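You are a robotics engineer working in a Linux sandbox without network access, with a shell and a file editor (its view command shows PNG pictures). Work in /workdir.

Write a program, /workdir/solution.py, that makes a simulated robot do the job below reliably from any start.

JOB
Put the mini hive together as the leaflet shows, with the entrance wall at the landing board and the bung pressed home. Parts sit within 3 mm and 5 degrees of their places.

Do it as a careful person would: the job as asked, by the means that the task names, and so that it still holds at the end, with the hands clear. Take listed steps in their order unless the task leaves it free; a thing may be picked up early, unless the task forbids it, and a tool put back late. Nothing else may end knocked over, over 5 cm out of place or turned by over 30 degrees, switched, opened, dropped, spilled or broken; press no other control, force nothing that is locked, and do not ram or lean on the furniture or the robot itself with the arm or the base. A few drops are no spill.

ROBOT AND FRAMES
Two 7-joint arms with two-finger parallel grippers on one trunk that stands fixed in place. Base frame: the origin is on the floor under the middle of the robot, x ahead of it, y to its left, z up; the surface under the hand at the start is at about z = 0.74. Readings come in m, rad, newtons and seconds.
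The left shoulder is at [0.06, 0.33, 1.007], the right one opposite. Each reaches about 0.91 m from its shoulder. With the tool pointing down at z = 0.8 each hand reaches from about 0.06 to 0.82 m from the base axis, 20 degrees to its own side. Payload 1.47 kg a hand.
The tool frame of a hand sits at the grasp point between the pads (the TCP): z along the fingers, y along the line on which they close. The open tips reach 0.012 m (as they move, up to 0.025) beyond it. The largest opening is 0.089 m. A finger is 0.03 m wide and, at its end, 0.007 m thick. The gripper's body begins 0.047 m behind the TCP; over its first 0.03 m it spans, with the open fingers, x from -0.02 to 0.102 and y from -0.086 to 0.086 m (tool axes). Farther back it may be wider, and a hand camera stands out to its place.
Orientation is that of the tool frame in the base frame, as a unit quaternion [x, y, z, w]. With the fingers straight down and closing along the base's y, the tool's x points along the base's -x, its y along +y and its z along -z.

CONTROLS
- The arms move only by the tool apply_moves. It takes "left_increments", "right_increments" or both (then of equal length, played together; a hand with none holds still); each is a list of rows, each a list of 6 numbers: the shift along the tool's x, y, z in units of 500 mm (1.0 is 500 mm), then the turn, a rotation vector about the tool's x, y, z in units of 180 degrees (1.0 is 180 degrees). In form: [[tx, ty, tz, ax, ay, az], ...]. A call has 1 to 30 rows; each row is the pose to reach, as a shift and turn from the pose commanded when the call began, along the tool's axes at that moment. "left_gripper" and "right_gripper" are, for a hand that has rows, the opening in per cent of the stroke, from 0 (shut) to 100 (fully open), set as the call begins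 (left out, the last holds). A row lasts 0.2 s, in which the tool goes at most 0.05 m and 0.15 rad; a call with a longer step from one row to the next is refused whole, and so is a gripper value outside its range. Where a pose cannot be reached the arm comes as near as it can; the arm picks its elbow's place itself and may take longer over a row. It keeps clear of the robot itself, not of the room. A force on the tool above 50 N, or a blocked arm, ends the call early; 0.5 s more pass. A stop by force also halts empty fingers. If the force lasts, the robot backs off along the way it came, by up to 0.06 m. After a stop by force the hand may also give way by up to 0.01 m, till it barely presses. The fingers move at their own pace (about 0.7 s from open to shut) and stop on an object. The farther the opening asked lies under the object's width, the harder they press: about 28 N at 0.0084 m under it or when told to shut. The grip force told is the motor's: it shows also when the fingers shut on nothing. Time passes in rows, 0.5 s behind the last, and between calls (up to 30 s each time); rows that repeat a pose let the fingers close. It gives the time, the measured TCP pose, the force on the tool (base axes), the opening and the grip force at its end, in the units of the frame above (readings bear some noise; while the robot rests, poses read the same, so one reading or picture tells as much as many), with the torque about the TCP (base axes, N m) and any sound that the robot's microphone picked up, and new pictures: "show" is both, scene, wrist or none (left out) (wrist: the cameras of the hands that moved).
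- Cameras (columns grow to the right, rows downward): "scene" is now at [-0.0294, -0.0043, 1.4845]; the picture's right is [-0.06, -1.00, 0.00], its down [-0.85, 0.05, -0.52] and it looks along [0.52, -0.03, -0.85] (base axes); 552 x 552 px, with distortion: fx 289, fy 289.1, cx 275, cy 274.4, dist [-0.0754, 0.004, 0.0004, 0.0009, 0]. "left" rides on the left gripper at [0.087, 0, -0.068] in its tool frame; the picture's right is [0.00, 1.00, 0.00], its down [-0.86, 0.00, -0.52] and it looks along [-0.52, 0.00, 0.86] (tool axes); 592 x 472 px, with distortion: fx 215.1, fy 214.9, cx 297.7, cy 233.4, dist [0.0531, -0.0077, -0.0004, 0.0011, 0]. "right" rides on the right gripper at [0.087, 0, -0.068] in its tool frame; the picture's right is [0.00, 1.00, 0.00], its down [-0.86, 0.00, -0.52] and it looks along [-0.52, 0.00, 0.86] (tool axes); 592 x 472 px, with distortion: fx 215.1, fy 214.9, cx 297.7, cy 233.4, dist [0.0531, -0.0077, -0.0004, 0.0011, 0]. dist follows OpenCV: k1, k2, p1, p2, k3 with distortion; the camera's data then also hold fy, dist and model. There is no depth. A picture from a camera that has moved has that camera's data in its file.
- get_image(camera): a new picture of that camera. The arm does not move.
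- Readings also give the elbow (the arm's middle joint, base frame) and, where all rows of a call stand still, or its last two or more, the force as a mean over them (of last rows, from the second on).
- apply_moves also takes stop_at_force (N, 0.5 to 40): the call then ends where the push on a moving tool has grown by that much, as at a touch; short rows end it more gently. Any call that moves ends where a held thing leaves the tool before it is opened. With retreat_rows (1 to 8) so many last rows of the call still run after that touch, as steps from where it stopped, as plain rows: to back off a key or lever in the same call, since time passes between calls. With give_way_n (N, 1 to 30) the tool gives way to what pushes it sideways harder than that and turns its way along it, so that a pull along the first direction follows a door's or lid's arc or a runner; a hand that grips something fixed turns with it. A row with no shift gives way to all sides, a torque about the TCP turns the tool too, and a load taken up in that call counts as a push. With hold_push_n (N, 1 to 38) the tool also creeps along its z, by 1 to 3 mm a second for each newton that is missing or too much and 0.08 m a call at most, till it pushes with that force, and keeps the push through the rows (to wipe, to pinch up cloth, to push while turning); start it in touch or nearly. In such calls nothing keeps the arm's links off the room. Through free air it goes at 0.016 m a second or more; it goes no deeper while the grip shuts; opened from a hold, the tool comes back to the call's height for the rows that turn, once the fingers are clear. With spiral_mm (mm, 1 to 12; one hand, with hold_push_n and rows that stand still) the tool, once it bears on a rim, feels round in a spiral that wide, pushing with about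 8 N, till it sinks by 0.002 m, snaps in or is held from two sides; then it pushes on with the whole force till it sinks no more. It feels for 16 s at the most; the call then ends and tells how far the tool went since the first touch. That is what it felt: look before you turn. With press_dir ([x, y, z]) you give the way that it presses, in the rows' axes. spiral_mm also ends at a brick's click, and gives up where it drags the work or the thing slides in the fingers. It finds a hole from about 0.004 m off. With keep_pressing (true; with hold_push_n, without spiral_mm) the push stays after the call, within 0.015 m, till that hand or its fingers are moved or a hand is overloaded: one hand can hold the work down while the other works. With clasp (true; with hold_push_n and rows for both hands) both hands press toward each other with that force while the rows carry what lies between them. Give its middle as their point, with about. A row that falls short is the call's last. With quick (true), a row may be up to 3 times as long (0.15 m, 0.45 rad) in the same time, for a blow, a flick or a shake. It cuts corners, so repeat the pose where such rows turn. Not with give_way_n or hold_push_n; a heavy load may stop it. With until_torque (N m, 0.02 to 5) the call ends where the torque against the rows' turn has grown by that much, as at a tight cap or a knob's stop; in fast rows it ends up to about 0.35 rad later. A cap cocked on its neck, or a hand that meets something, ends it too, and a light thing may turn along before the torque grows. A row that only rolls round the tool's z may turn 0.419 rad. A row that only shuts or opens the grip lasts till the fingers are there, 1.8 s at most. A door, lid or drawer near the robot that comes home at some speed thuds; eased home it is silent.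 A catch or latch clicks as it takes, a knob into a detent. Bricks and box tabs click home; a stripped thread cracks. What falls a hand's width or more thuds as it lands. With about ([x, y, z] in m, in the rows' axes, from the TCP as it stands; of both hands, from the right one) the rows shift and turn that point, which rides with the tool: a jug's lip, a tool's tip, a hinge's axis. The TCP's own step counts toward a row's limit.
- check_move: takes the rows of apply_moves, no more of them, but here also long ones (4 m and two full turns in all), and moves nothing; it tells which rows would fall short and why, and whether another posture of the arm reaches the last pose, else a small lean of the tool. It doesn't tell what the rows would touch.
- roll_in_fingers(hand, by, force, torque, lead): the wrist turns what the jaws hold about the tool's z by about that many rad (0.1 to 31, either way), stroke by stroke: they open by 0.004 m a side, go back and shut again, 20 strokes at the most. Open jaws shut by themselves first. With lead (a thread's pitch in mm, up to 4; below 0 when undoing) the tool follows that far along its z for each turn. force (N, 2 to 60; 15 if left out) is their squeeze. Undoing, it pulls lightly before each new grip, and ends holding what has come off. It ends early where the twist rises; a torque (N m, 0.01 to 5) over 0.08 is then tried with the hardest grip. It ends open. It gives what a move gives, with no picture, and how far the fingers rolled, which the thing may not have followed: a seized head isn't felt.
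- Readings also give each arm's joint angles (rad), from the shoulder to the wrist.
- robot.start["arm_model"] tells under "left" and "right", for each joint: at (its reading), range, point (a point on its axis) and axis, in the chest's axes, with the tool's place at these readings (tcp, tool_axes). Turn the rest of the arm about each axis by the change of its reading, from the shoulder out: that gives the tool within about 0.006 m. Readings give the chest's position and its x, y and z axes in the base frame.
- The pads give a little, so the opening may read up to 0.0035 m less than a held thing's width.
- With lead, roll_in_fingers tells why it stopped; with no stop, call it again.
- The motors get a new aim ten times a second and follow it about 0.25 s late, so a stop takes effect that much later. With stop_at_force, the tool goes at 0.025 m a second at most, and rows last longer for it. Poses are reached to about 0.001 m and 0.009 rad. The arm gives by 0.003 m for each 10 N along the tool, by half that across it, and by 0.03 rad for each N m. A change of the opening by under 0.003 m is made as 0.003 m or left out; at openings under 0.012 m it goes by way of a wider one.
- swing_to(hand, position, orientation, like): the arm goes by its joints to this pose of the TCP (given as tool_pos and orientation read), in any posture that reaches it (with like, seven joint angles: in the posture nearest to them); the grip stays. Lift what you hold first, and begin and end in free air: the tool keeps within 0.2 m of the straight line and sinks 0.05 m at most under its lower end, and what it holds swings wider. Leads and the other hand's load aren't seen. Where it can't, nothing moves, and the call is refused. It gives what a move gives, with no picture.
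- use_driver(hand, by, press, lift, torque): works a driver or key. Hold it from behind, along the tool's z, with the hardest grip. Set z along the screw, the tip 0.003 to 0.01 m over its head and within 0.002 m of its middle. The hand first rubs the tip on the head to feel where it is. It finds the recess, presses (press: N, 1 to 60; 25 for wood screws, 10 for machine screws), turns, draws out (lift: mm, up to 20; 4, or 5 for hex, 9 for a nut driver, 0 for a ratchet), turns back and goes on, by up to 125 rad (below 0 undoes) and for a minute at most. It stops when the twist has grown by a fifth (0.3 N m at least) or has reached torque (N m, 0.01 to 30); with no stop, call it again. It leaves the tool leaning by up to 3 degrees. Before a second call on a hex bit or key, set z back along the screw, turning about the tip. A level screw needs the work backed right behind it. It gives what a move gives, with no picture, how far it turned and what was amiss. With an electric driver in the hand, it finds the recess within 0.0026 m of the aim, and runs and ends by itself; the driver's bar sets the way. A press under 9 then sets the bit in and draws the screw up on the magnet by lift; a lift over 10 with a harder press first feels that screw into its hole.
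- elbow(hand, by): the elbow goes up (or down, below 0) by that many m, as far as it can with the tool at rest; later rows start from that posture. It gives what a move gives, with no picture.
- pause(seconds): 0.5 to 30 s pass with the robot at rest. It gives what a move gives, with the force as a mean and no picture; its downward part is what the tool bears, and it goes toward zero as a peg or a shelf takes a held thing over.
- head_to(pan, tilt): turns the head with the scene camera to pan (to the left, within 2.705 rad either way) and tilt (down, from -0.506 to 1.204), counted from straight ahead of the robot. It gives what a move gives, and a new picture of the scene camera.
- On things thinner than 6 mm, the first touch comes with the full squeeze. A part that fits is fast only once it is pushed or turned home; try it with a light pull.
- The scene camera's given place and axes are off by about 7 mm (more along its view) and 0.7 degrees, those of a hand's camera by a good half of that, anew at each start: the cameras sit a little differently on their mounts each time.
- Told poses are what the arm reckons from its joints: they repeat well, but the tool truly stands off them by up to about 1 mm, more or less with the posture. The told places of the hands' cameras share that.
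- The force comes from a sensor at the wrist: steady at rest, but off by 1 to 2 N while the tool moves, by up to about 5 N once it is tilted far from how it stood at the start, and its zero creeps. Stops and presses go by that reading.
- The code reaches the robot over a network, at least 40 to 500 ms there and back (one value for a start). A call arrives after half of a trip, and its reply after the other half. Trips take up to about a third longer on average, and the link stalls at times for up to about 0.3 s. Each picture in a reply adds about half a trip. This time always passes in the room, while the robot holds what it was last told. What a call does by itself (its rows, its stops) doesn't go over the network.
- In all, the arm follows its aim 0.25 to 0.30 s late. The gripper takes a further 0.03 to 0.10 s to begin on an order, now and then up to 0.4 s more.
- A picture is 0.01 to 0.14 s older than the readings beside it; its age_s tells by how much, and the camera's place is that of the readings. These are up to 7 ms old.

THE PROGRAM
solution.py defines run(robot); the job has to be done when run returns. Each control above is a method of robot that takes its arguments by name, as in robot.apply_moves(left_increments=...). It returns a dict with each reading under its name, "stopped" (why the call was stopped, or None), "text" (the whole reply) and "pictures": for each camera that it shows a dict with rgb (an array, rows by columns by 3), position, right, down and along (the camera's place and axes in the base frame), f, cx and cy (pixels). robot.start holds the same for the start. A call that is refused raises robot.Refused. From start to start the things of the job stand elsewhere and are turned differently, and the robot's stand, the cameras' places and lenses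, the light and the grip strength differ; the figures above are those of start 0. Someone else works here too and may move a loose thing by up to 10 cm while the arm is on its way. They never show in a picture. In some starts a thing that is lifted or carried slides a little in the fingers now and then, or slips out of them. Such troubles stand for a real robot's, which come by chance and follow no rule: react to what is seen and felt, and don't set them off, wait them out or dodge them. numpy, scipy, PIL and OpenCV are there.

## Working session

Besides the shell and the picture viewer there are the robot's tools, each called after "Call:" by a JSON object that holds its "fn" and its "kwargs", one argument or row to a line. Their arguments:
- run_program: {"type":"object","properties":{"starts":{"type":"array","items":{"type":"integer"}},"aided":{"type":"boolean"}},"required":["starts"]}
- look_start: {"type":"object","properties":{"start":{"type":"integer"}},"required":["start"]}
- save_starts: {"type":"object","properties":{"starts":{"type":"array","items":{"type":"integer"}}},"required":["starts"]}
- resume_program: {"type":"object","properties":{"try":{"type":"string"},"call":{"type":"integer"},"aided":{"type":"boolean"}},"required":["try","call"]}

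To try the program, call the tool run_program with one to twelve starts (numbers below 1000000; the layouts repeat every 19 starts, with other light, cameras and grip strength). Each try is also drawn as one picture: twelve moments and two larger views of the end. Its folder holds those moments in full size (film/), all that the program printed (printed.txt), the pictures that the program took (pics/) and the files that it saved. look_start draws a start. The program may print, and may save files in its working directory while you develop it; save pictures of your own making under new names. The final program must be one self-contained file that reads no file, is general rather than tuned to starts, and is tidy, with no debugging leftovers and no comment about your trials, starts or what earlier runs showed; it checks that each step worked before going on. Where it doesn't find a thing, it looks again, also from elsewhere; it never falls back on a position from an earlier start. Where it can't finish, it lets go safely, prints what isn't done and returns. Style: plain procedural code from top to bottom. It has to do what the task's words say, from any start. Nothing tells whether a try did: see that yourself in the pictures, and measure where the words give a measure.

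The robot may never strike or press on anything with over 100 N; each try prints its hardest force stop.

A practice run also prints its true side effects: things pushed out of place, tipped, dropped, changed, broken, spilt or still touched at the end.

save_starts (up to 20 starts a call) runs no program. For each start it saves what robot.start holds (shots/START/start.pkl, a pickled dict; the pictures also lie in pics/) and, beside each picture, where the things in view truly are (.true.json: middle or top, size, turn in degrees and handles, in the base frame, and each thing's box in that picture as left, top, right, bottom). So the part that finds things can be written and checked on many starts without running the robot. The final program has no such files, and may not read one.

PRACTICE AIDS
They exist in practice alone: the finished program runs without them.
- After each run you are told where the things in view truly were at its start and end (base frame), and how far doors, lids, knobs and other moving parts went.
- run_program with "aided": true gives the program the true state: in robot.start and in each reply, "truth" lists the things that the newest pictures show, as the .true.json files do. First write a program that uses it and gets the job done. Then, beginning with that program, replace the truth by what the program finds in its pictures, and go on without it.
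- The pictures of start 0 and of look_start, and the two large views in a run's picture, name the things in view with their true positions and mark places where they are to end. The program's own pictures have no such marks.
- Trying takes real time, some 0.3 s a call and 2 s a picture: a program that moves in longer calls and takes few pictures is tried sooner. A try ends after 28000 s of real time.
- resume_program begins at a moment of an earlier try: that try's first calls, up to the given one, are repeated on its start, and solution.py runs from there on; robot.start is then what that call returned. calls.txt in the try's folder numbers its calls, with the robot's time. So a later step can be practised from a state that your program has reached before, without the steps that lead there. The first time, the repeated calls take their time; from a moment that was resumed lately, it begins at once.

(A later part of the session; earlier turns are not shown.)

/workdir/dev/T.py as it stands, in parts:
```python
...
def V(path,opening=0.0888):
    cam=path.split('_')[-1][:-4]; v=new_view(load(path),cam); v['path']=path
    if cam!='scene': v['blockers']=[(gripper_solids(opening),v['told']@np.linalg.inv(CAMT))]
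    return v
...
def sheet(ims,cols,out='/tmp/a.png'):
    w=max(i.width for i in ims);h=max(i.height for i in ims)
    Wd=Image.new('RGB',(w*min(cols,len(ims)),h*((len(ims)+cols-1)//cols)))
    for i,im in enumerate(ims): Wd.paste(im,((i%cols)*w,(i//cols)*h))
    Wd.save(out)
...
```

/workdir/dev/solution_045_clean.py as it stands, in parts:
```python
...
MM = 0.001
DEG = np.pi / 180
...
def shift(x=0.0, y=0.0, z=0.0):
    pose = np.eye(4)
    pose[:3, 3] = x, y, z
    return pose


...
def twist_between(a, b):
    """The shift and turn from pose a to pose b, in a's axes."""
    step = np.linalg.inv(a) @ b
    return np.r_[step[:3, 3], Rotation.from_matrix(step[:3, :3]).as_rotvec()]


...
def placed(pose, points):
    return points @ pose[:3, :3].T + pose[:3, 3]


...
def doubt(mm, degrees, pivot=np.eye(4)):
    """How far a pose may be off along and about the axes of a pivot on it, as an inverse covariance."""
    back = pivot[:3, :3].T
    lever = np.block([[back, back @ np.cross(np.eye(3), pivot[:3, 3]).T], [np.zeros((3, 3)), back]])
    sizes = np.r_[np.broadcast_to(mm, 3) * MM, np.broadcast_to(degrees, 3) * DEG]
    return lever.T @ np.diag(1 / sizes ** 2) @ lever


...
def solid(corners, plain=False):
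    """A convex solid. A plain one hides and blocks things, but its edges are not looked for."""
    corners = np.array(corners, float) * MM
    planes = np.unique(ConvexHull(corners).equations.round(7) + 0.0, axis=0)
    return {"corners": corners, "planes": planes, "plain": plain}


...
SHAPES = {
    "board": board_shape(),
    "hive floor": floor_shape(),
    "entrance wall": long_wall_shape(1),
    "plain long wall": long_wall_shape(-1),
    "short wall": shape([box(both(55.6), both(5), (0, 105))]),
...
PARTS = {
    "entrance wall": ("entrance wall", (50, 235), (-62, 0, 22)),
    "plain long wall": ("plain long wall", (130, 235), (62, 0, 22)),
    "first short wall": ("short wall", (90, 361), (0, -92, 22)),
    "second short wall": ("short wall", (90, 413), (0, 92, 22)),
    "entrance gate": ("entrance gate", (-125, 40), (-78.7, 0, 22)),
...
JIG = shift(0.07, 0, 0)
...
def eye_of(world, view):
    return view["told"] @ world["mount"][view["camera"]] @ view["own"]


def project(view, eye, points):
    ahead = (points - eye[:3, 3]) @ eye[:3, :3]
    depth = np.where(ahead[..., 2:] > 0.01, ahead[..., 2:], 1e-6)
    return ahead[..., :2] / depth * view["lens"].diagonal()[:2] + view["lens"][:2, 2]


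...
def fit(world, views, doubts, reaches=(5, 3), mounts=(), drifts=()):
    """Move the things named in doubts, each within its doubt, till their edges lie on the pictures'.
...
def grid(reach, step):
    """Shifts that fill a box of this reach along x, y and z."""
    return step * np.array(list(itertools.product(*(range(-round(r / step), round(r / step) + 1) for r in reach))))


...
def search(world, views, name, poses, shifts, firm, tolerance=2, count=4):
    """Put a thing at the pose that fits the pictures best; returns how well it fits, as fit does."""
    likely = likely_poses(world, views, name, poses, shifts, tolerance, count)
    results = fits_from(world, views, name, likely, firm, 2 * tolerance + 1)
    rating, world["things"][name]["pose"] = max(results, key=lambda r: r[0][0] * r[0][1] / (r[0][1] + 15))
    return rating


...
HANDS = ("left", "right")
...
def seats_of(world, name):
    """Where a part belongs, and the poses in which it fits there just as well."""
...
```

Call:
{"fn": "run_program", "kwargs": {
  "starts": [143,144,145,146,147,148,149,150,151,152,153,154],
  "aided": false
}}

```text
start 143: the program ran to its end; ended at 867 s after 488 calls; force stops 0; side effects: none; picture: runs/045_start143/film.png
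truly, at the start (base frame, m): entrance wall middle [0.624, 0.035, 0.802], turned -90.0 degrees; short wall middle [0.66, 0.213, 0.802], turned -90.0 degrees; plain long wall middle [0.696, 0.035, 0.802], turned 90.0 degrees; short wall middle [0.66, 0.161, 0.802], turned -90.0 degrees; wax frame middle [0.475, 0.205, 0.797], turned -90.0 degrees; wax frame middle [0.475, 0.149, 0.797], turned -90.0 degrees; wax frame middle [0.475, 0.093, 0.797], turned -90.0 degrees; wax frame middle [0.475, 0.037, 0.797], turned -90.0 degrees; frame feeder middle [0.475, -0.019, 0.797], turned -90.0 degrees; entrance gate middle [0.445, -0.16, 0.77], turned -90.0 degrees; crown board middle [0.473, -0.49, 0.761], turned -90.0 degrees; hive roof middle [0.66, -0.49, 0.791], turned -90.0 degrees; cork bung middle [0.377, -0.304, 0.754], turned -169.0 degrees; hive floor middle [0.621, -0.2, 0.813], turned -90.0 degrees; mini hive work board middle [0.57, -0.2, 0.753], turned -90.0 degrees; mini hive leaflet middle [0.928, -0.358, 0.873], turned -94.0 degrees
truly, at the end (base frame, m): entrance wall middle [0.582, -0.198, 0.824], turned -90.0 degrees; short wall middle [0.639, -0.108, 0.824], turned -90.0 degrees; short wall middle [0.64, -0.291, 0.824], turned -90.0 degrees; entrance gate middle [0.561, -0.199, 0.792], turned -90.0 degrees; hive roof middle [0.641, -0.199, 0.906], turned -90.0 degrees
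The hive is built.

start 144: the program ran to its end; ended at 713 s after 432 calls; force stops 0; side effects: none; picture: runs/045_start144/film.png
truly, at the start (base frame, m): entrance wall middle [0.574, 0.135, 0.802], turned -90.0 degrees; short wall middle [0.61, 0.313, 0.802], turned -90.0 degrees; plain long wall middle [0.646, 0.135, 0.802], turned 90.0 degrees; short wall middle [0.61, 0.261, 0.802], turned -90.0 degrees; wax frame middle [0.425, 0.305, 0.797], turned -90.0 degrees; wax frame middle [0.425, 0.249, 0.797], turned -90.0 degrees; wax frame middle [0.425, 0.193, 0.797], turned -90.0 degrees; wax frame middle [0.425, 0.137, 0.797], turned -90.0 degrees; frame feeder middle [0.425, 0.081, 0.797], turned -90.0 degrees; entrance gate middle [0.395, -0.06, 0.77], turned -90.0 degrees; crown board middle [0.423, -0.39, 0.761], turned -90.0 degrees; hive roof middle [0.61, -0.39, 0.791], turned -90.0 degrees; cork bung middle [0.349, -0.241, 0.759], turned -46.0 degrees; mini hive work board middle [0.52, -0.1, 0.753], turned -90.0 degrees; hive floor middle [0.571, -0.1, 0.813], turned -90.0 degrees
truly, at the end (base frame, m): entrance wall middle [0.532, -0.099, 0.824], turned -90.0 degrees; short wall middle [0.59, -0.007, 0.824], turned -90.0 degrees; short wall middle [0.59, -0.191, 0.824], turned -90.0 degrees; entrance gate middle [0.511, -0.1, 0.792], turned -90.0 degrees; hive roof middle [0.59, -0.1, 0.906], turned -90.0 degrees
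The hive is built.

start 145: the program ran to its end; ended at 682 s after 439 calls; force stops 0; side effects: none; picture: runs/045_start145/film.png
truly, at the start (base frame, m): entrance wall middle [0.524, 0.035, 0.802], turned -90.0 degrees; short wall middle [0.56, 0.213, 0.802], turned -90.0 degrees; plain long wall middle [0.596, 0.035, 0.802], turned 90.0 degrees; short wall middle [0.56, 0.161, 0.802], turned -90.0 degrees; wax frame middle [0.375, 0.205, 0.797], turned -90.0 degrees; wax frame middle [0.375, 0.149, 0.797], turned -90.0 degrees; wax frame middle [0.375, 0.093, 0.797], turned -90.0 degrees; wax frame middle [0.375, 0.037, 0.797], turned -90.0 degrees; frame feeder middle [0.375, -0.019, 0.797], turned -90.0 degrees; entrance gate middle [0.345, -0.16, 0.77], turned -90.0 degrees; crown board middle [0.335, -0.462, 0.761], turned 94.0 degrees; hive roof middle [0.56, -0.49, 0.791], turned -90.0 degrees; cork bung middle [0.383, -0.315, 0.759], turned 144.0 degrees; hive floor middle [0.521, -0.2, 0.813], turned -90.0 degrees; mini hive work board middle [0.47, -0.2, 0.753], turned -90.0 degrees; little blue t-shirt middle [0.786, 0.183, 0.775], its own corners (two of the hem, then the upper outer ends) [[0.711, 0.185, 0.742], [0.777, 0.19, 0.741], [0.839, 0.092, 0.741], [0.728, 0.266, 0.741]], the middle of its top edge [0.876, 0.16, 0.742], 21% lying open
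truly, at the end (base frame, m): entrance wall middle [0.483, -0.199, 0.824], turned -90.0 degrees; short wall middle [0.54, -0.107, 0.824], turned -90.0 degrees; short wall middle [0.541, -0.291, 0.824], turned -90.0 degrees; entrance gate middle [0.461, -0.2, 0.792], turned -90.0 degrees; hive roof middle [0.54, -0.198, 0.906], turned -90.0 degrees
The hive is built.

start 146: the program ran to its end; ended at 747 s after 430 calls; force stops 0; side effects: none; picture: runs/045_start146/film.png
truly, at the start (base frame, m): entrance wall middle [0.474, 0.035, 0.802], turned -90.0 degrees; short wall middle [0.51, 0.213, 0.802], turned -90.0 degrees; plain long wall middle [0.546, 0.035, 0.802], turned 90.0 degrees; short wall middle [0.51, 0.161, 0.802], turned -90.0 degrees; wax frame middle [0.325, 0.205, 0.797], turned -90.0 degrees; wax frame middle [0.325, 0.149, 0.797], turned -90.0 degrees; wax frame middle [0.325, 0.093, 0.797], turned -90.0 degrees; wax frame middle [0.325, 0.037, 0.797], turned -90.0 degrees; frame feeder middle [0.325, -0.019, 0.797], turned -90.0 degrees; entrance gate middle [0.295, -0.16, 0.77], turned -90.0 degrees; crown board middle [0.323, -0.49, 0.761], turned -90.0 degrees; hive roof middle [0.51, -0.49, 0.791], turned -90.0 degrees; cork bung middle [0.25, -0.283, 0.759], turned 81.0 degrees; hive floor middle [0.471, -0.2, 0.813], turned -90.0 degrees; mini hive work board middle [0.42, -0.2, 0.753], turned -90.0 degrees; mini hive leaflet middle [0.759, -0.393, 0.873], turned -86.0 degrees
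truly, at the end (base frame, m): entrance wall middle [0.432, -0.199, 0.824], turned -90.0 degrees; short wall middle [0.49, -0.108, 0.824], turned -90.0 degrees; short wall middle [0.491, -0.291, 0.824], turned -90.0 degrees; entrance gate middle [0.411, -0.2, 0.792], turned -89.0 degrees; hive roof middle [0.491, -0.199, 0.906], turned -89.0 degrees
The hive is built.

start 147: the program ran to its end; ended at 913 s after 482 calls; force stops 0; side effects: none; picture: runs/045_start147/film.png
truly, at the start (base frame, m): entrance wall middle [0.674, 0.135, 0.802], turned -90.0 degrees; short wall middle [0.71, 0.313, 0.802], turned -90.0 degrees; plain long wall middle [0.746, 0.135, 0.802], turned 90.0 degrees; short wall middle [0.71, 0.261, 0.802], turned -90.0 degrees; wax frame middle [0.525, 0.305, 0.797], turned -90.0 degrees; wax frame middle [0.525, 0.249, 0.797], turned -90.0 degrees; wax frame middle [0.525, 0.193, 0.797], turned -90.0 degrees; wax frame middle [0.525, 0.137, 0.797], turned -90.0 degrees; frame feeder middle [0.525, 0.081, 0.797], turned -90.0 degrees; entrance gate middle [0.495, -0.06, 0.77], turned -90.0 degrees; crown board middle [0.523, -0.39, 0.761], turned -90.0 degrees; hive roof middle [0.71, -0.39, 0.791], turned -90.0 degrees; cork bung middle [0.515, -0.251, 0.759], turned 162.0 degrees; mini hive work board middle [0.62, -0.1, 0.753], turned -90.0 degrees; hive floor middle [0.671, -0.1, 0.813], turned -90.0 degrees
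truly, at the end (base frame, m): entrance wall middle [0.632, -0.099, 0.824], turned -90.0 degrees; short wall middle [0.69, -0.008, 0.824], turned -90.0 degrees; short wall middle [0.69, -0.191, 0.824], turned -90.0 degrees; entrance gate middle [0.611, -0.1, 0.792], turned -90.0 degrees; hive roof middle [0.69, -0.1, 0.906], turned -90.0 degrees
Starting over: the cork bung is not between the fingers.
The hive is built.

start 148: the program ran to its end; ended at 637 s after 456 calls; force stops 0; side effects: none; picture: runs/045_start148/film.png
truly, at the start (base frame, m): entrance wall middle [0.524, 0.085, 0.802], turned -90.0 degrees; short wall middle [0.56, 0.263, 0.802], turned -90.0 degrees; plain long wall middle [0.596, 0.085, 0.802], turned 90.0 degrees; short wall middle [0.56, 0.211, 0.802], turned -90.0 degrees; wax frame middle [0.375, 0.255, 0.797], turned -90.0 degrees; wax frame middle [0.375, 0.199, 0.797], turned -90.0 degrees; wax frame middle [0.375, 0.143, 0.797], turned -90.0 degrees; wax frame middle [0.375, 0.087, 0.797], turned -90.0 degrees; frame feeder middle [0.375, 0.031, 0.797], turned -90.0 degrees; entrance gate middle [0.345, -0.11, 0.77], turned -90.0 degrees; crown board middle [0.373, -0.44, 0.761], turned -90.0 degrees; hive roof middle [0.56, -0.44, 0.791], turned -90.0 degrees; cork bung middle [0.381, -0.207, 0.759], turned -155.0 degrees; hive floor middle [0.521, -0.15, 0.813], turned -90.0 degrees; mini hive work board middle [0.47, -0.15, 0.753], turned -90.0 degrees
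truly, at the end (base frame, m): entrance wall middle [0.483, -0.149, 0.824], turned -90.0 degrees; short wall middle [0.54, -0.057, 0.824], turned -90.0 degrees; short wall middle [0.54, -0.241, 0.824], turned -90.0 degrees; entrance gate middle [0.461, -0.15, 0.792], turned -90.0 degrees; hive roof middle [0.54, -0.15, 0.906], turned -90.0 degrees
The hive is built.

start 149: the program ran to its end; ended at 653 s after 457 calls; force stops 0; side effects: none; picture: runs/045_start149/film.png
truly, at the start (base frame, m): entrance wall middle [0.574, 0.085, 0.802], turned -90.0 degrees; short wall middle [0.61, 0.263, 0.802], turned -90.0 degrees; plain long wall middle [0.646, 0.085, 0.802], turned 90.0 degrees; short wall middle [0.61, 0.211, 0.802], turned -90.0 degrees; wax frame middle [0.425, 0.255, 0.797], turned -90.0 degrees; wax frame middle [0.425, 0.199, 0.797], turned -90.0 degrees; wax frame middle [0.425, 0.143, 0.797], turned -90.0 degrees; wax frame middle [0.425, 0.087, 0.797], turned -90.0 degrees; frame feeder middle [0.425, 0.031, 0.797], turned -90.0 degrees; entrance gate middle [0.395, -0.11, 0.77], turned -90.0 degrees; crown board middle [0.423, -0.44, 0.761], turned -90.0 degrees; hive roof middle [0.61, -0.44, 0.791], turned -90.0 degrees; cork bung middle [0.33, -0.223, 0.754], turned 38.0 degrees; hive floor middle [0.571, -0.15, 0.813], turned -90.0 degrees; mini hive work board middle [0.52, -0.15, 0.753], turned -90.0 degrees
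truly, at the end (base frame, m): entrance wall middle [0.532, -0.15, 0.824], turned -90.0 degrees; short wall middle [0.59, -0.059, 0.824], turned -90.0 degrees; entrance gate middle [0.511, -0.151, 0.792], turned -90.0 degrees; hive roof middle [0.591, -0.15, 0.906], turned -90.0 degrees
The hive is built.

start 150: the program ran to its end; ended at 714 s after 486 calls; force stops 0; side effects: none; picture: runs/045_start150/film.png
truly, at the start (base frame, m): entrance wall middle [0.524, 0.085, 0.802], turned -90.0 degrees; short wall middle [0.56, 0.263, 0.802], turned -90.0 degrees; plain long wall middle [0.596, 0.085, 0.802], turned 90.0 degrees; short wall middle [0.56, 0.211, 0.802], turned -90.0 degrees; wax frame middle [0.375, 0.255, 0.797], turned -90.0 degrees; wax frame middle [0.375, 0.199, 0.797], turned -90.0 degrees; wax frame middle [0.375, 0.143, 0.797], turned -90.0 degrees; wax frame middle [0.375, 0.087, 0.797], turned -90.0 degrees; frame feeder middle [0.375, 0.031, 0.797], turned -90.0 degrees; entrance gate middle [0.345, -0.11, 0.77], turned -90.0 degrees; crown board middle [0.373, -0.44, 0.761], turned -90.0 degrees; hive roof middle [0.56, -0.44, 0.791], turned -90.0 degrees; cork bung middle [0.376, -0.25, 0.759], turned 149.0 degrees; hive floor middle [0.521, -0.15, 0.813], turned -90.0 degrees; mini hive work board middle [0.47, -0.15, 0.753], turned -90.0 degrees; little blue t-shirt middle [0.786, 0.233, 0.775], its own corners (two of the hem, then the upper outer ends) [[0.711, 0.235, 0.742], [0.777, 0.24, 0.741], [0.839, 0.142, 0.741], [0.728, 0.316, 0.741]], the middle of its top edge [0.876, 0.21, 0.742], 21% lying open
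truly, at the end (base frame, m): entrance wall middle [0.483, -0.15, 0.824], turned -90.0 degrees; short wall middle [0.541, -0.058, 0.824], turned -90.0 degrees; short wall middle [0.54, -0.242, 0.824], turned -90.0 degrees; entrance gate middle [0.461, -0.151, 0.792], turned -90.0 degrees; hive roof middle [0.54, -0.15, 0.906], turned -90.0 degrees
The hive is built.

start 151: the program ran to its end; ended at 716 s after 446 calls; force stops 0; side effects: none; picture: runs/045_start151/film.png
truly, at the start (base frame, m): entrance wall middle [0.624, 0.135, 0.802], turned -90.0 degrees; short wall middle [0.66, 0.313, 0.802], turned -90.0 degrees; plain long wall middle [0.696, 0.135, 0.802], turned 90.0 degrees; short wall middle [0.66, 0.261, 0.802], turned -90.0 degrees; wax frame middle [0.475, 0.305, 0.797], turned -90.0 degrees; wax frame middle [0.475, 0.249, 0.797], turned -90.0 degrees; wax frame middle [0.475, 0.193, 0.797], turned -90.0 degrees; wax frame middle [0.475, 0.137, 0.797], turned -90.0 degrees; frame feeder middle [0.475, 0.081, 0.797], turned -90.0 degrees; entrance gate middle [0.445, -0.06, 0.77], turned -90.0 degrees; crown board middle [0.473, -0.39, 0.761], turned -90.0 degrees; hive roof middle [0.66, -0.39, 0.791], turned -90.0 degrees; cork bung middle [0.396, -0.172, 0.759], turned -172.0 degrees; mini hive work board middle [0.57, -0.1, 0.753], turned -90.0 degrees; hive floor middle [0.621, -0.1, 0.813], turned -90.0 degrees
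truly, at the end (base frame, m): entrance wall middle [0.583, -0.099, 0.824], turned -90.0 degrees; short wall middle [0.641, -0.007, 0.824], turned -90.0 degrees; short wall middle [0.641, -0.191, 0.824], turned -90.0 degrees; entrance gate middle [0.562, -0.1, 0.792], turned -90.0 degrees; hive roof middle [0.64, -0.098, 0.906], turned -90.0 degrees
Starting over: the crown board is not where it was.
The hive is built.

start 152: the program ran to its end; ended at 642 s after 439 calls; force stops 0; side effects: none; picture: runs/045_start152/film.png
truly, at the start (base frame, m): entrance wall middle [0.474, 0.185, 0.802], turned -90.0 degrees; short wall middle [0.51, 0.363, 0.802], turned -90.0 degrees; plain long wall middle [0.546, 0.185, 0.802], turned 90.0 degrees; short wall middle [0.51, 0.311, 0.802], turned -90.0 degrees; wax frame middle [0.325, 0.355, 0.797], turned -90.0 degrees; wax frame middle [0.325, 0.299, 0.797], turned -90.0 degrees; wax frame middle [0.325, 0.243, 0.797], turned -90.0 degrees; wax frame middle [0.325, 0.187, 0.797], turned -90.0 degrees; frame feeder middle [0.325, 0.131, 0.797], turned -90.0 degrees; entrance gate middle [0.295, -0.01, 0.77], turned -90.0 degrees; crown board middle [0.295, -0.324, 0.761], turned 95.0 degrees; hive roof middle [0.51, -0.34, 0.791], turned -90.0 degrees; cork bung middle [0.233, -0.179, 0.756], turned 111.0 degrees; hive floor middle [0.471, -0.05, 0.813], turned -90.0 degrees; mini hive work board middle [0.42, -0.05, 0.753], turned -90.0 degrees
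truly, at the end (base frame, m): entrance wall middle [0.432, -0.05, 0.824], turned -90.0 degrees; short wall middle [0.49, 0.042, 0.824], turned -90.0 degrees; short wall middle [0.49, -0.142, 0.824], turned -90.0 degrees; entrance gate middle [0.411, -0.051, 0.792], turned -90.0 degrees; hive roof middle [0.49, -0.05, 0.906], turned -90.0 degrees
The hive is built.

start 153: the program ran to its end; ended at 715 s after 443 calls; force stops 0; side effects: none; picture: runs/045_start153/film.png
truly, at the start (base frame, m): entrance wall middle [0.474, 0.035, 0.802], turned -90.0 degrees; short wall middle [0.51, 0.213, 0.802], turned -90.0 degrees; plain long wall middle [0.546, 0.035, 0.802], turned 90.0 degrees; short wall middle [0.51, 0.161, 0.802], turned -90.0 degrees; wax frame middle [0.325, 0.205, 0.797], turned -90.0 degrees; wax frame middle [0.325, 0.149, 0.797], turned -90.0 degrees; wax frame middle [0.325, 0.093, 0.797], turned -90.0 degrees; wax frame middle [0.325, 0.037, 0.797], turned -90.0 degrees; frame feeder middle [0.325, -0.019, 0.797], turned -90.0 degrees; entrance gate middle [0.295, -0.16, 0.77], turned -90.0 degrees; crown board middle [0.323, -0.49, 0.761], turned -90.0 degrees; hive roof middle [0.51, -0.49, 0.791], turned -90.0 degrees; cork bung middle [0.269, -0.287, 0.759], turned 142.0 degrees; hive floor middle [0.471, -0.2, 0.813], turned -90.0 degrees; mini hive work board middle [0.42, -0.2, 0.753], turned -90.0 degrees; little blue t-shirt middle [0.736, 0.183, 0.775], its own corners (two of the hem, then the upper outer ends) [[0.661, 0.184, 0.742], [0.727, 0.19, 0.741], [0.789, 0.091, 0.741], [0.678, 0.265, 0.741]], the middle of its top edge [0.826, 0.16, 0.742], 21% lying open
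truly, at the end (base frame, m): entrance wall middle [0.433, -0.2, 0.824], turned -90.0 degrees; short wall middle [0.49, -0.108, 0.824], turned -90.0 degrees; short wall middle [0.492, -0.292, 0.824], turned -90.0 degrees; entrance gate middle [0.411, -0.201, 0.792], turned -90.0 degrees; hive roof middle [0.49, -0.201, 0.906], turned -90.0 degrees
The hive is built.

start 154: the program ran to its end; ended at 851 s after 483 calls; force stops 0; side effects: none; picture: runs/045_start154/film.png
truly, at the start (base frame, m): entrance wall middle [0.524, 0.185, 0.802], turned -90.0 degrees; short wall middle [0.56, 0.363, 0.802], turned -90.0 degrees; plain long wall middle [0.596, 0.185, 0.802], turned 90.0 degrees; short wall middle [0.56, 0.311, 0.802], turned -90.0 degrees; wax frame middle [0.375, 0.355, 0.797], turned -90.0 degrees; wax frame middle [0.375, 0.299, 0.797], turned -90.0 degrees; wax frame middle [0.375, 0.243, 0.797], turned -90.0 degrees; wax frame middle [0.375, 0.187, 0.797], turned -90.0 degrees; frame feeder middle [0.375, 0.131, 0.797], turned -90.0 degrees; entrance gate middle [0.345, -0.01, 0.77], turned -90.0 degrees; crown board middle [0.373, -0.34, 0.761], turned -90.0 degrees; hive roof middle [0.56, -0.34, 0.791], turned -90.0 degrees; cork bung middle [0.307, -0.168, 0.759], turned -53.0 degrees; hive floor middle [0.521, -0.05, 0.813], turned -90.0 degrees; mini hive work board middle [0.47, -0.05, 0.753], turned -90.0 degrees; mini hive leaflet middle [0.823, -0.272, 0.873], turned -81.0 degrees
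truly, at the end (base frame, m): entrance wall middle [0.483, -0.05, 0.824], turned -90.0 degrees; short wall middle [0.541, 0.042, 0.824], turned -90.0 degrees; short wall middle [0.54, -0.142, 0.824], turned -90.0 degrees; entrance gate middle [0.461, -0.051, 0.792], turned -90.0 degrees; hive roof middle [0.541, -0.051, 0.906], turned -90.0 degrees
Starting over: the cork bung sits askew in the fingers.
The hive is built.
```

View /workdir/runs/045_start154/film.png

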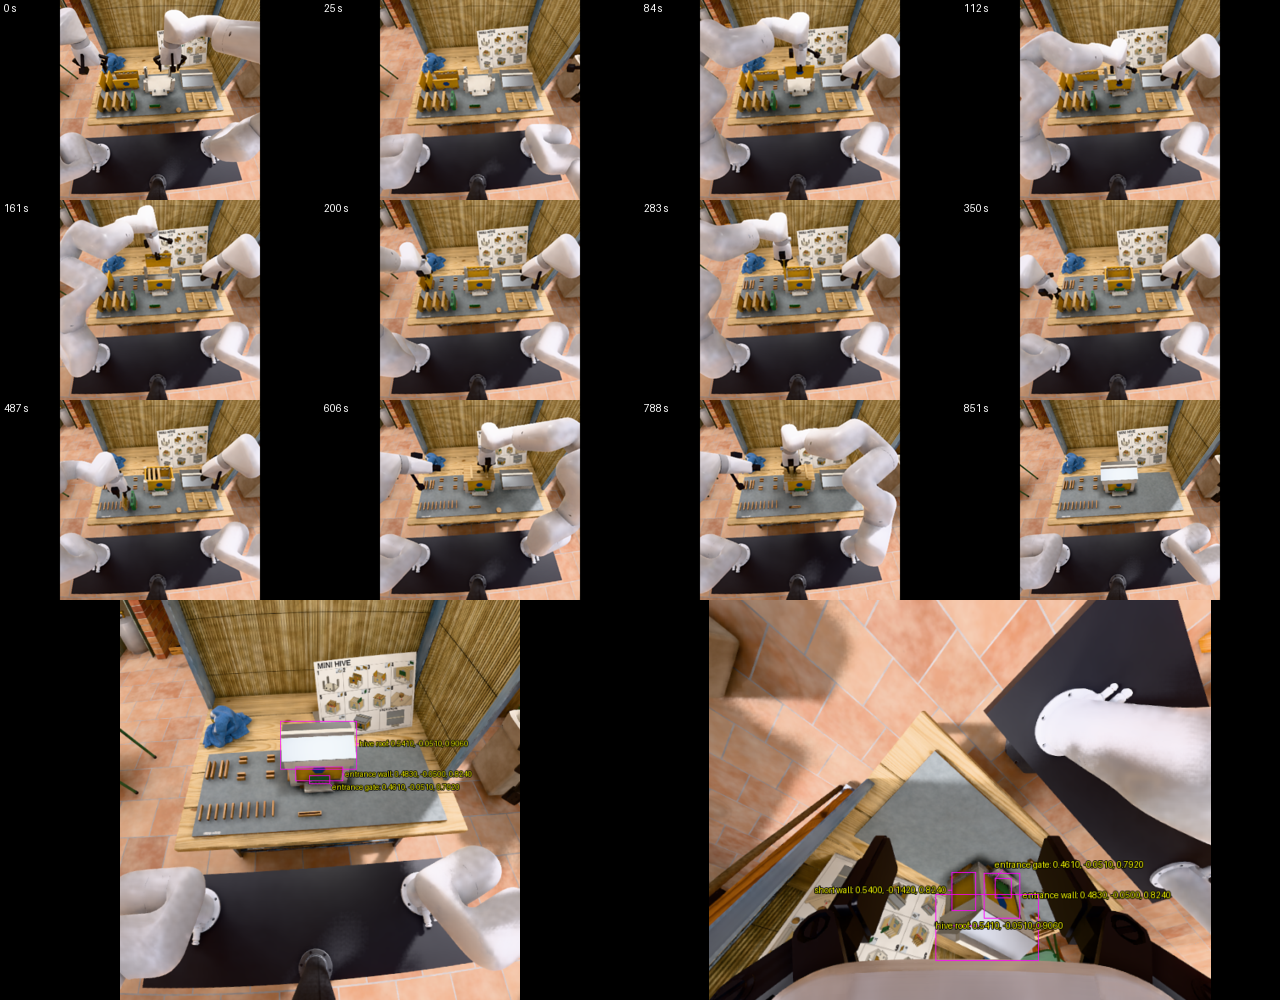

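```bash
cd /workdir; ls runs/045_start154; ls runs/045_start154/film; ls runs/045_start154/pics | grep png | tr '\n' ' '; cat runs/045_start154/printed.txt; ls runs/045_start154/pics | grep -c true; cat runs/045_start154/pics/$(ls runs/045_start154/pics | grep json | tail -1)
```

```text
calls.txt
film
film.png
pics
printed.txt
solution.py
00_0s.png
01_25s.png
02_84s.png
03_112s.png
04_161s.png
05_200s.png
06_283s.png
07_350s.png
08_487s.png
09_606s.png
10_788s.png
11_851s.png
000_left.png 000_right.png 000_scene.png 004_right.png 007_right.png 009_right.png 012_right.png 017_left.png 019_left.png 022_left.png 024_left.png 029_left.png 033_left.png 042_left.png 043_right.png 046_left.png 047_right.png 052_left.png 053_right.png 069_left.png 070_right.png 073_left.png 077_left.png 085_left.png 086_right.png 090_left.png 091_right.png 101_left.png 102_right.png 118_left.png 119_right.png 123_left.png 126_left.png 134_left.png 135_right.png 138_left.png 140_right.png 150_left.png 151_right.png 155_left.png 158_left.png 166_left.png 167_right.png 170_left.png 171_right.png 184_left.png 185_right.png 196_left.png 197_right.png 201_left.png 204_left.png 212_left.png 213_right.png 216_left.png 217_right.png 226_left.png 227_right.png 230_left.png 233_left.png 242_left.png 243_right.png 247_left.png 248_right.png 255_left.png 256_right.png 260_left.png 263_left.png 271_left.png 272_right.png 276_left.png 277_right.png 287_left.png 288_right.png 292_left.png 295_left.png 302_left.png 303_right.png 307_left.png 308_right.png 315_left.png 316_right.png 319_left.png 323_left.png 330_left.png 331_right.png 334_left.png 335_right.png 344_left.png 345_right.png 348_left.png 351_left.png 359_left.png 360_right.png 363_left.png 364_right.png 371_left.png 372_right.png 380_right.png 383_right.png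 390_right.png 391_left.png 395_right.png 396_left.png 404_right.png 405_left.png 408_right.png 411_right.png 419_right.png 420_left.png 432_right.png 434_right.png 436_right.png 441_right.png 444_right.png 453_right.png 454_left.png 457_right.png 458_left.png 478_right.png 479_left.png 481_right.png 483_right.png 486_right.png 489_right.png 500_right.png 501_left.png 503_right.png 506_right.png 513_right.png 514_left.png 517_right.png 518_left.png 529_right.png 530_left.png Starting over: the cork bung sits askew in the fingers.
The hive is built.
0
{"position": [0.3247, 0.2246, 1.0493], "right": [0.4885, 0.7838, -0.3834], "down": [0.3806, 0.2041, 0.9019], "along": [0.7852, -0.5865, -0.1987], "f": 215.1, "cx": 297.7, "cy": 233.4, "fy": 214.9, "dist": [0.0531, -0.0077, -0.0004, 0.0011, 0], "model": "radial", "age_s": 0.027}
```

```bash
cd /workdir/dev; export OMP_NUM_THREADS=1 OPENBLAS_NUM_THREADS=1; cat > hid.py <<'E'
from T import *
import sys
BOARD={143:(.57,-.2),144:(.52,-.1),145:(.47,-.2),146:(.42,-.2),147:(.62,-.1),148:(.47,-.15),149:(.52,-.15),150:(.47,-.15),151:(.57,-.1),152:(.42,-.05),153:(.42,-.2),154:(.47,-.05)}
names=list(PARTS)
def world_at(board,upto):
    w={'mount':{c:np.eye(4) for c in HANDS},'things':{'board':{'shape':SHAPES['board'],'pose':board},'hive floor':{'shape':SHAPES['hive floor'],'pose':board@JIG}}}
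    for n in names[:upto]: w['things'][n]={'shape':SHAPES[PARTS[n][0]],'pose':seats_of(w,n)[0]}
    return w
def measure_pair(board,upto,paths,parts):
    w=world_at(board,upto); vs=[]
    for p in paths:
        v=V(p); body={'mount':w['mount'],'things':{'h':{'pose':w['things']['hive floor']['pose'],'shape':HIVE[upto]}}}
        r=search(body,[v],'h',[body['things']['h']['pose']],grid((0.01,0.01,0.008),0.002),doubt(6,0.8),2,3)
        v['own']=np.linalg.inv(v['told'])@w['things']['hive floor']['pose']@np.linalg.inv(body['things']['h']['pose'])@v['told']; vs.append(v)
    out={}
    for n in parts:
        seat=seats_of(w,n)[0]; q=fit(w,vs,{n:doubt(3,2)})[n]; sh=w['things'][n]['shape']; m=shift(z=sh['high'][2]/2)
        out[n]=(q[0],twist_between(seat@m,w['things'][n]['pose']@m))
    return w,vs,out
def hive_shape(upto):
    mem=[(SHAPES['hive floor'],np.eye(4))]+[(SHAPES[PARTS[n][0]],shift(*np.array(PARTS[n][2])*MM)) for n in names[:upto]]
    solids=[solid(placed(p,s['corners'])/MM) for m,p in mem for s in m['solids']]
    return {'solids':solids,'edges':np.concatenate([m['edges']+np.outer((1,0,0,0),p[:3,3]) for m,p in mem[:5]])}
HIVE={10:hive_shape(10),12:hive_shape(12)}
ims=[]
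for s,(x,y) in BOARD.items():
    fs=sorted(f for f in glob.glob(f'/workdir/runs/045_start{s}/pics/*.png') if '/000_' not in f); num=[int(f.split('/')[-1][:3]) for f in fs]
    G=[]
    for f,n in zip(fs,num):
        if G and len(G[-1])==1 and n-G[-1][0][1]<=2 and f.split('_')[-1]!=G[-1][0][0].split('_')[-1]: G[-1].append((f,n))
        else: G.append([(f,n)])
    checks=[[f for f,_ in g] for g,h in zip(G,G[1:]) if len(g)==2 and len(h)==1]
    board=shift(x,y,0.75); line=str(s)
    cands=[measure_pair(board,10,c,names[5:10]) for c in checks[8:13]]
    A=max(cands,key=lambda r:min(q for q,_ in r[2].values())); B=measure_pair(board,12,checks[-1],names[10:12])
    for w,vs,out in (A,B):
        for n,(q,t) in out.items(): line+=' %s q%.2f %.1fmm %.1f°'%(n.split()[-1][:5],q,np.linalg.norm(t[:3])/MM,np.linalg.norm(t[3:5] if 'bung' in n else t[3:])/DEG)
        v=vs[1] if out is A[2] else vs[0]; c=project(v,eye_of(w,v),placed(w['things']['hive floor']['pose'],np.array([[0,0,.11]])))[0]
        im=Image.fromarray(v['image'].astype(np.uint8)).crop((int(c[0])-110,int(c[1])-90,int(c[0])+110,int(c[1])+90)).resize((330,270),Image.LANCZOS)
        ImageDraw.Draw(im).text((4,4),str(s),fill=(255,0,0)); ims.append(im)
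    print(line,flush=True)
sheet(ims,6)
E
python3 hid.py
```

```text
143 frame q0.82 2.0mm 0.8° frame q0.81 3.1mm 1.5° frame q0.86 2.2mm 1.2° frame q0.73 1.9mm 0.1° feede q0.85 1.2mm 0.4° board q0.85 0.9mm 0.3° bung q0.70 0.4mm 0.3°
144 frame q0.88 2.5mm 1.2° frame q0.92 3.0mm 1.7° frame q0.85 2.4mm 0.9° frame q0.77 1.2mm 1.2° feede q0.84 0.3mm 0.2° board q0.87 1.7mm 0.4° bung q0.80 0.6mm 0.4°
145 frame q0.90 2.2mm 1.2° frame q0.93 2.4mm 1.3° frame q0.81 2.1mm 1.0° frame q0.78 0.9mm 1.2° feede q0.87 0.5mm 0.4° board q0.85 1.4mm 0.4° bung q0.68 0.7mm 0.6°
146 frame q0.89 3.0mm 1.8° frame q0.93 3.4mm 2.3° frame q0.85 1.9mm 1.4° frame q0.74 1.0mm 1.3° feede q0.83 0.2mm 0.6° board q0.85 0.7mm 0.3° bung q0.74 0.9mm 0.7°
147 frame q0.86 2.8mm 1.4° frame q0.90 2.7mm 1.7° frame q0.84 2.4mm 1.2° frame q0.77 0.6mm 1.0° feede q0.85 0.3mm 0.5° board q0.83 1.1mm 0.4° bung q0.75 0.5mm 0.6°
148 frame q0.87 2.1mm 1.2° frame q0.95 3.0mm 1.8° frame q0.85 2.4mm 1.2° frame q0.77 0.7mm 0.9° feede q0.84 0.2mm 0.7° board q0.83 1.4mm 0.2° bung q0.74 0.4mm 0.4°
149 frame q0.87 1.9mm 1.1° frame q0.87 2.5mm 1.6° frame q0.85 2.2mm 1.5° frame q0.78 0.4mm 0.4° feede q0.85 0.4mm 0.5° board q0.82 0.8mm 0.4° bung q0.71 0.5mm 0.2°
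150 frame q0.88 3.1mm 1.9° frame q0.93 3.7mm 2.7° frame q0.81 2.3mm 1.4° frame q0.72 0.8mm 1.2° feede q0.84 0.5mm 0.5° board q0.81 1.3mm 0.3° bung q0.74 0.6mm 0.2°
151 frame q0.91 1.9mm 1.1° frame q0.93 1.8mm 1.4° frame q0.83 1.3mm 0.8° frame q0.80 0.5mm 1.3° feede q0.89 0.1mm 0.7° board q0.86 1.6mm 0.3° bung q0.81 0.8mm 0.5°
152 frame q0.87 2.7mm 1.0° frame q0.89 3.0mm 1.7° frame q0.84 2.3mm 0.9° frame q0.76 2.0mm 0.8° feede q0.85 0.4mm 0.3° board q0.78 1.3mm 0.3° bung q0.71 0.6mm 0.4°
153 frame q0.88 2.4mm 1.6° frame q0.88 2.5mm 2.1° frame q0.80 2.1mm 1.2° frame q0.71 1.1mm 1.4° feede q0.82 0.9mm 0.5° board q0.85 1.5mm 0.4° bung q0.66 0.9mm 1.1°
154 frame q0.86 3.0mm 1.9° frame q0.88 3.5mm 2.5° frame q0.83 2.6mm 2.1° frame q0.68 1.3mm 1.0° feede q0.84 0.3mm 0.4° board q0.69 3.0mm 0.6° bung q0.64 1.4mm 1.1°
```

View /tmp/a.png

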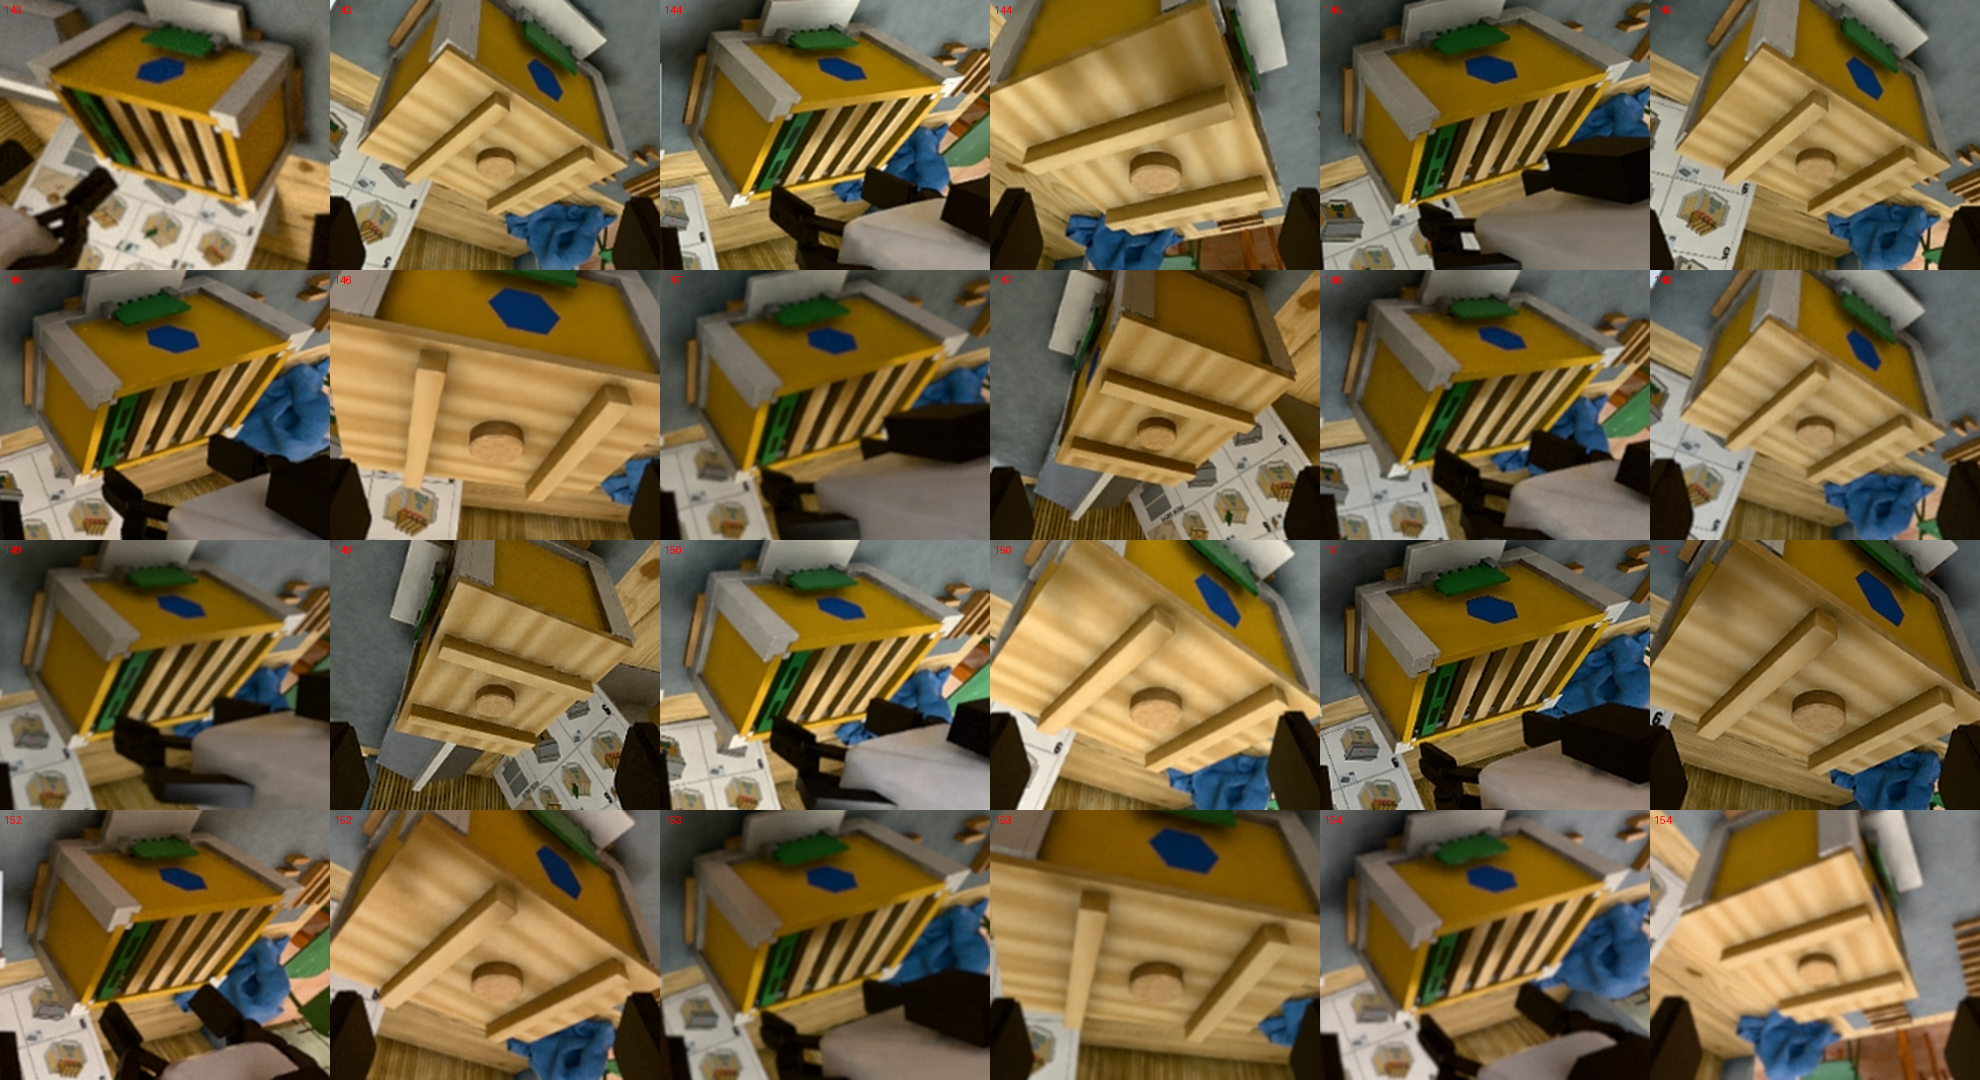

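```bash
cd /workdir; cat dev/hid.py; ls; ls dev | head -100; cmp solution.py dev/solution_045_clean.py && echo same
```

```text
from T import *
import sys
BOARD={143:(.57,-.2),144:(.52,-.1),145:(.47,-.2),146:(.42,-.2),147:(.62,-.1),148:(.47,-.15),149:(.52,-.15),150:(.47,-.15),151:(.57,-.1),152:(.42,-.05),153:(.42,-.2),154:(.47,-.05)}
names=list(PARTS)
def world_at(board,upto):
    w={'mount':{c:np.eye(4) for c in HANDS},'things':{'board':{'shape':SHAPES['board'],'pose':board},'hive floor':{'shape':SHAPES['hive floor'],'pose':board@JIG}}}
    for n in names[:upto]: w['things'][n]={'shape':SHAPES[PARTS[n][0]],'pose':seats_of(w,n)[0]}
    return w
def measure_pair(board,upto,paths,parts):
    w=world_at(board,upto); vs=[]
    for p in paths:
        v=V(p); body={'mount':w['mount'],'things':{'h':{'pose':w['things']['hive floor']['pose'],'shape':HIVE[upto]}}}
        r=search(body,[v],'h',[body['things']['h']['pose']],grid((0.01,0.01,0.008),0.002),doubt(6,0.8),2,3)
        v['own']=np.linalg.inv(v['told'])@w['things']['hive floor']['pose']@np.linalg.inv(body['things']['h']['pose'])@v['told']; vs.append(v)
    out={}
    for n in parts:
        seat=seats_of(w,n)[0]; q=fit(w,vs,{n:doubt(3,2)})[n]; sh=w['things'][n]['shape']; m=shift(z=sh['high'][2]/2)
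        out[n]=(q[0],twist_between(seat@m,w['things'][n]['pose']@m))
    return w,vs,out
def hive_shape(upto):
    mem=[(SHAPES['hive floor'],np.eye(4))]+[(SHAPES[PARTS[n][0]],shift(*np.array(PARTS[n][2])*MM)) for n in names[:upto]]
    solids=[solid(placed(p,s['corners'])/MM) for m,p in mem for s in m['solids']]
    return {'solids':solids,'edges':np.concatenate([m['edges']+np.outer((1,0,0,0),p[:3,3]) for m,p in mem[:5]])}
HIVE={10:hive_shape(10),12:hive_shape(12)}
ims=[]
for s,(x,y) in BOARD.items():
    fs=sorted(f for f in glob.glob(f'/workdir/runs/045_start{s}/pics/*.png') if '/000_' not in f); num=[int(f.split('/')[-1][:3]) for f in fs]
    G=[]
    for f,n in zip(fs,num):
        if G and len(G[-1])==1 and n-G[-1][0][1]<=2 and f.split('_')[-1]!=G[-1][0][0].split('_')[-1]: G[-1].append((f,n))
        else: G.append([(f,n)])
    checks=[[f for f,_ in g] for g,h in zip(G,G[1:]) if len(g)==2 and len(h)==1]
    board=shift(x,y,0.75); line=str(s)
    cands=[measure_pair(board,10,c,names[5:10]) for c in checks[8:13]]
    A=max(cands,key=lambda r:min(q for q,_ in r[2].values())); B=measure_pair(board,12,checks[-1],names[10:12])
    for w,vs,out in (A,B):
        for n,(q,t) in out.items(): line+=' %s q%.2f %.1fmm %.1f°'%(n.split()[-1][:5],q,np.linalg.norm(t[:3])/MM,np.linalg.norm(t[3:5] if 'bung' in n else t[3:])/DEG)
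        v=vs[1] if out is A[2] else vs[0]; c=project(v,eye_of(w,v),placed(w['things']['hive floor']['pose'],np.array([[0,0,.11]])))[0]
        im=Image.fromarray(v['image'].astype(np.uint8)).crop((int(c[0])-110,int(c[1])-90,int(c[0])+110,int(c[1])+90)).resize((330,270),Image.LANCZOS)
        ImageDraw.Draw(im).text((4,4),str(s),fill=(255,0,0)); ims.append(im)
    print(line,flush=True)
sheet(ims,6)
dev
pics
runs
shots
solution.py
src
start0
T.py
acc.py
ba.py
base.py
bplan.py
bplan2.py
brief.py
build.sh
cal0L.npy
cal0R.npy
cal2R.npy
cam.py
cb.py
col.py
col2.py
crown.py
ctrue.py
dims.py
dims2.py
dims3.py
dims4.py
dr.py
dr2.py
dropbuild.sh
drops.py
ev.py
ex1.py
ex2.py
ex3.py
ex4.py
ex5.py
fl.py
fp.py
fw.py
g1.py
g2.py
g3.py
gmap.py
gplan.py
gplan2.py
gplan3.py
gt
gt8.py
hid.py
hold.py
hold2.py
homes.py
hs.py
kin.py
lost.py
o1.py
o2.py
ov.py
p2.py
pads.py
pb.py
pb2.py
pb3.py
plantest.py
pm.py
pt.py
pt2.py
rect.py
resume.py
roofcal.py
rp.py
sag.py
sag2.py
selfc.py
sheet.py
solution_028_clean.py
solution_045_clean.py
spy.py
src_015
src_018
src_025
src_027
src_039
src_040
src_045
sub.py
t_kit.py
t_survey.py
tb.py
tb2.py
tb3.py
tb4.py
tp.py
tt.py
v.png
w1.py
w2.py
wall.py
wcases.pkl
wcases.py
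wdbg.py
wplan.py
wprof.py
same
```

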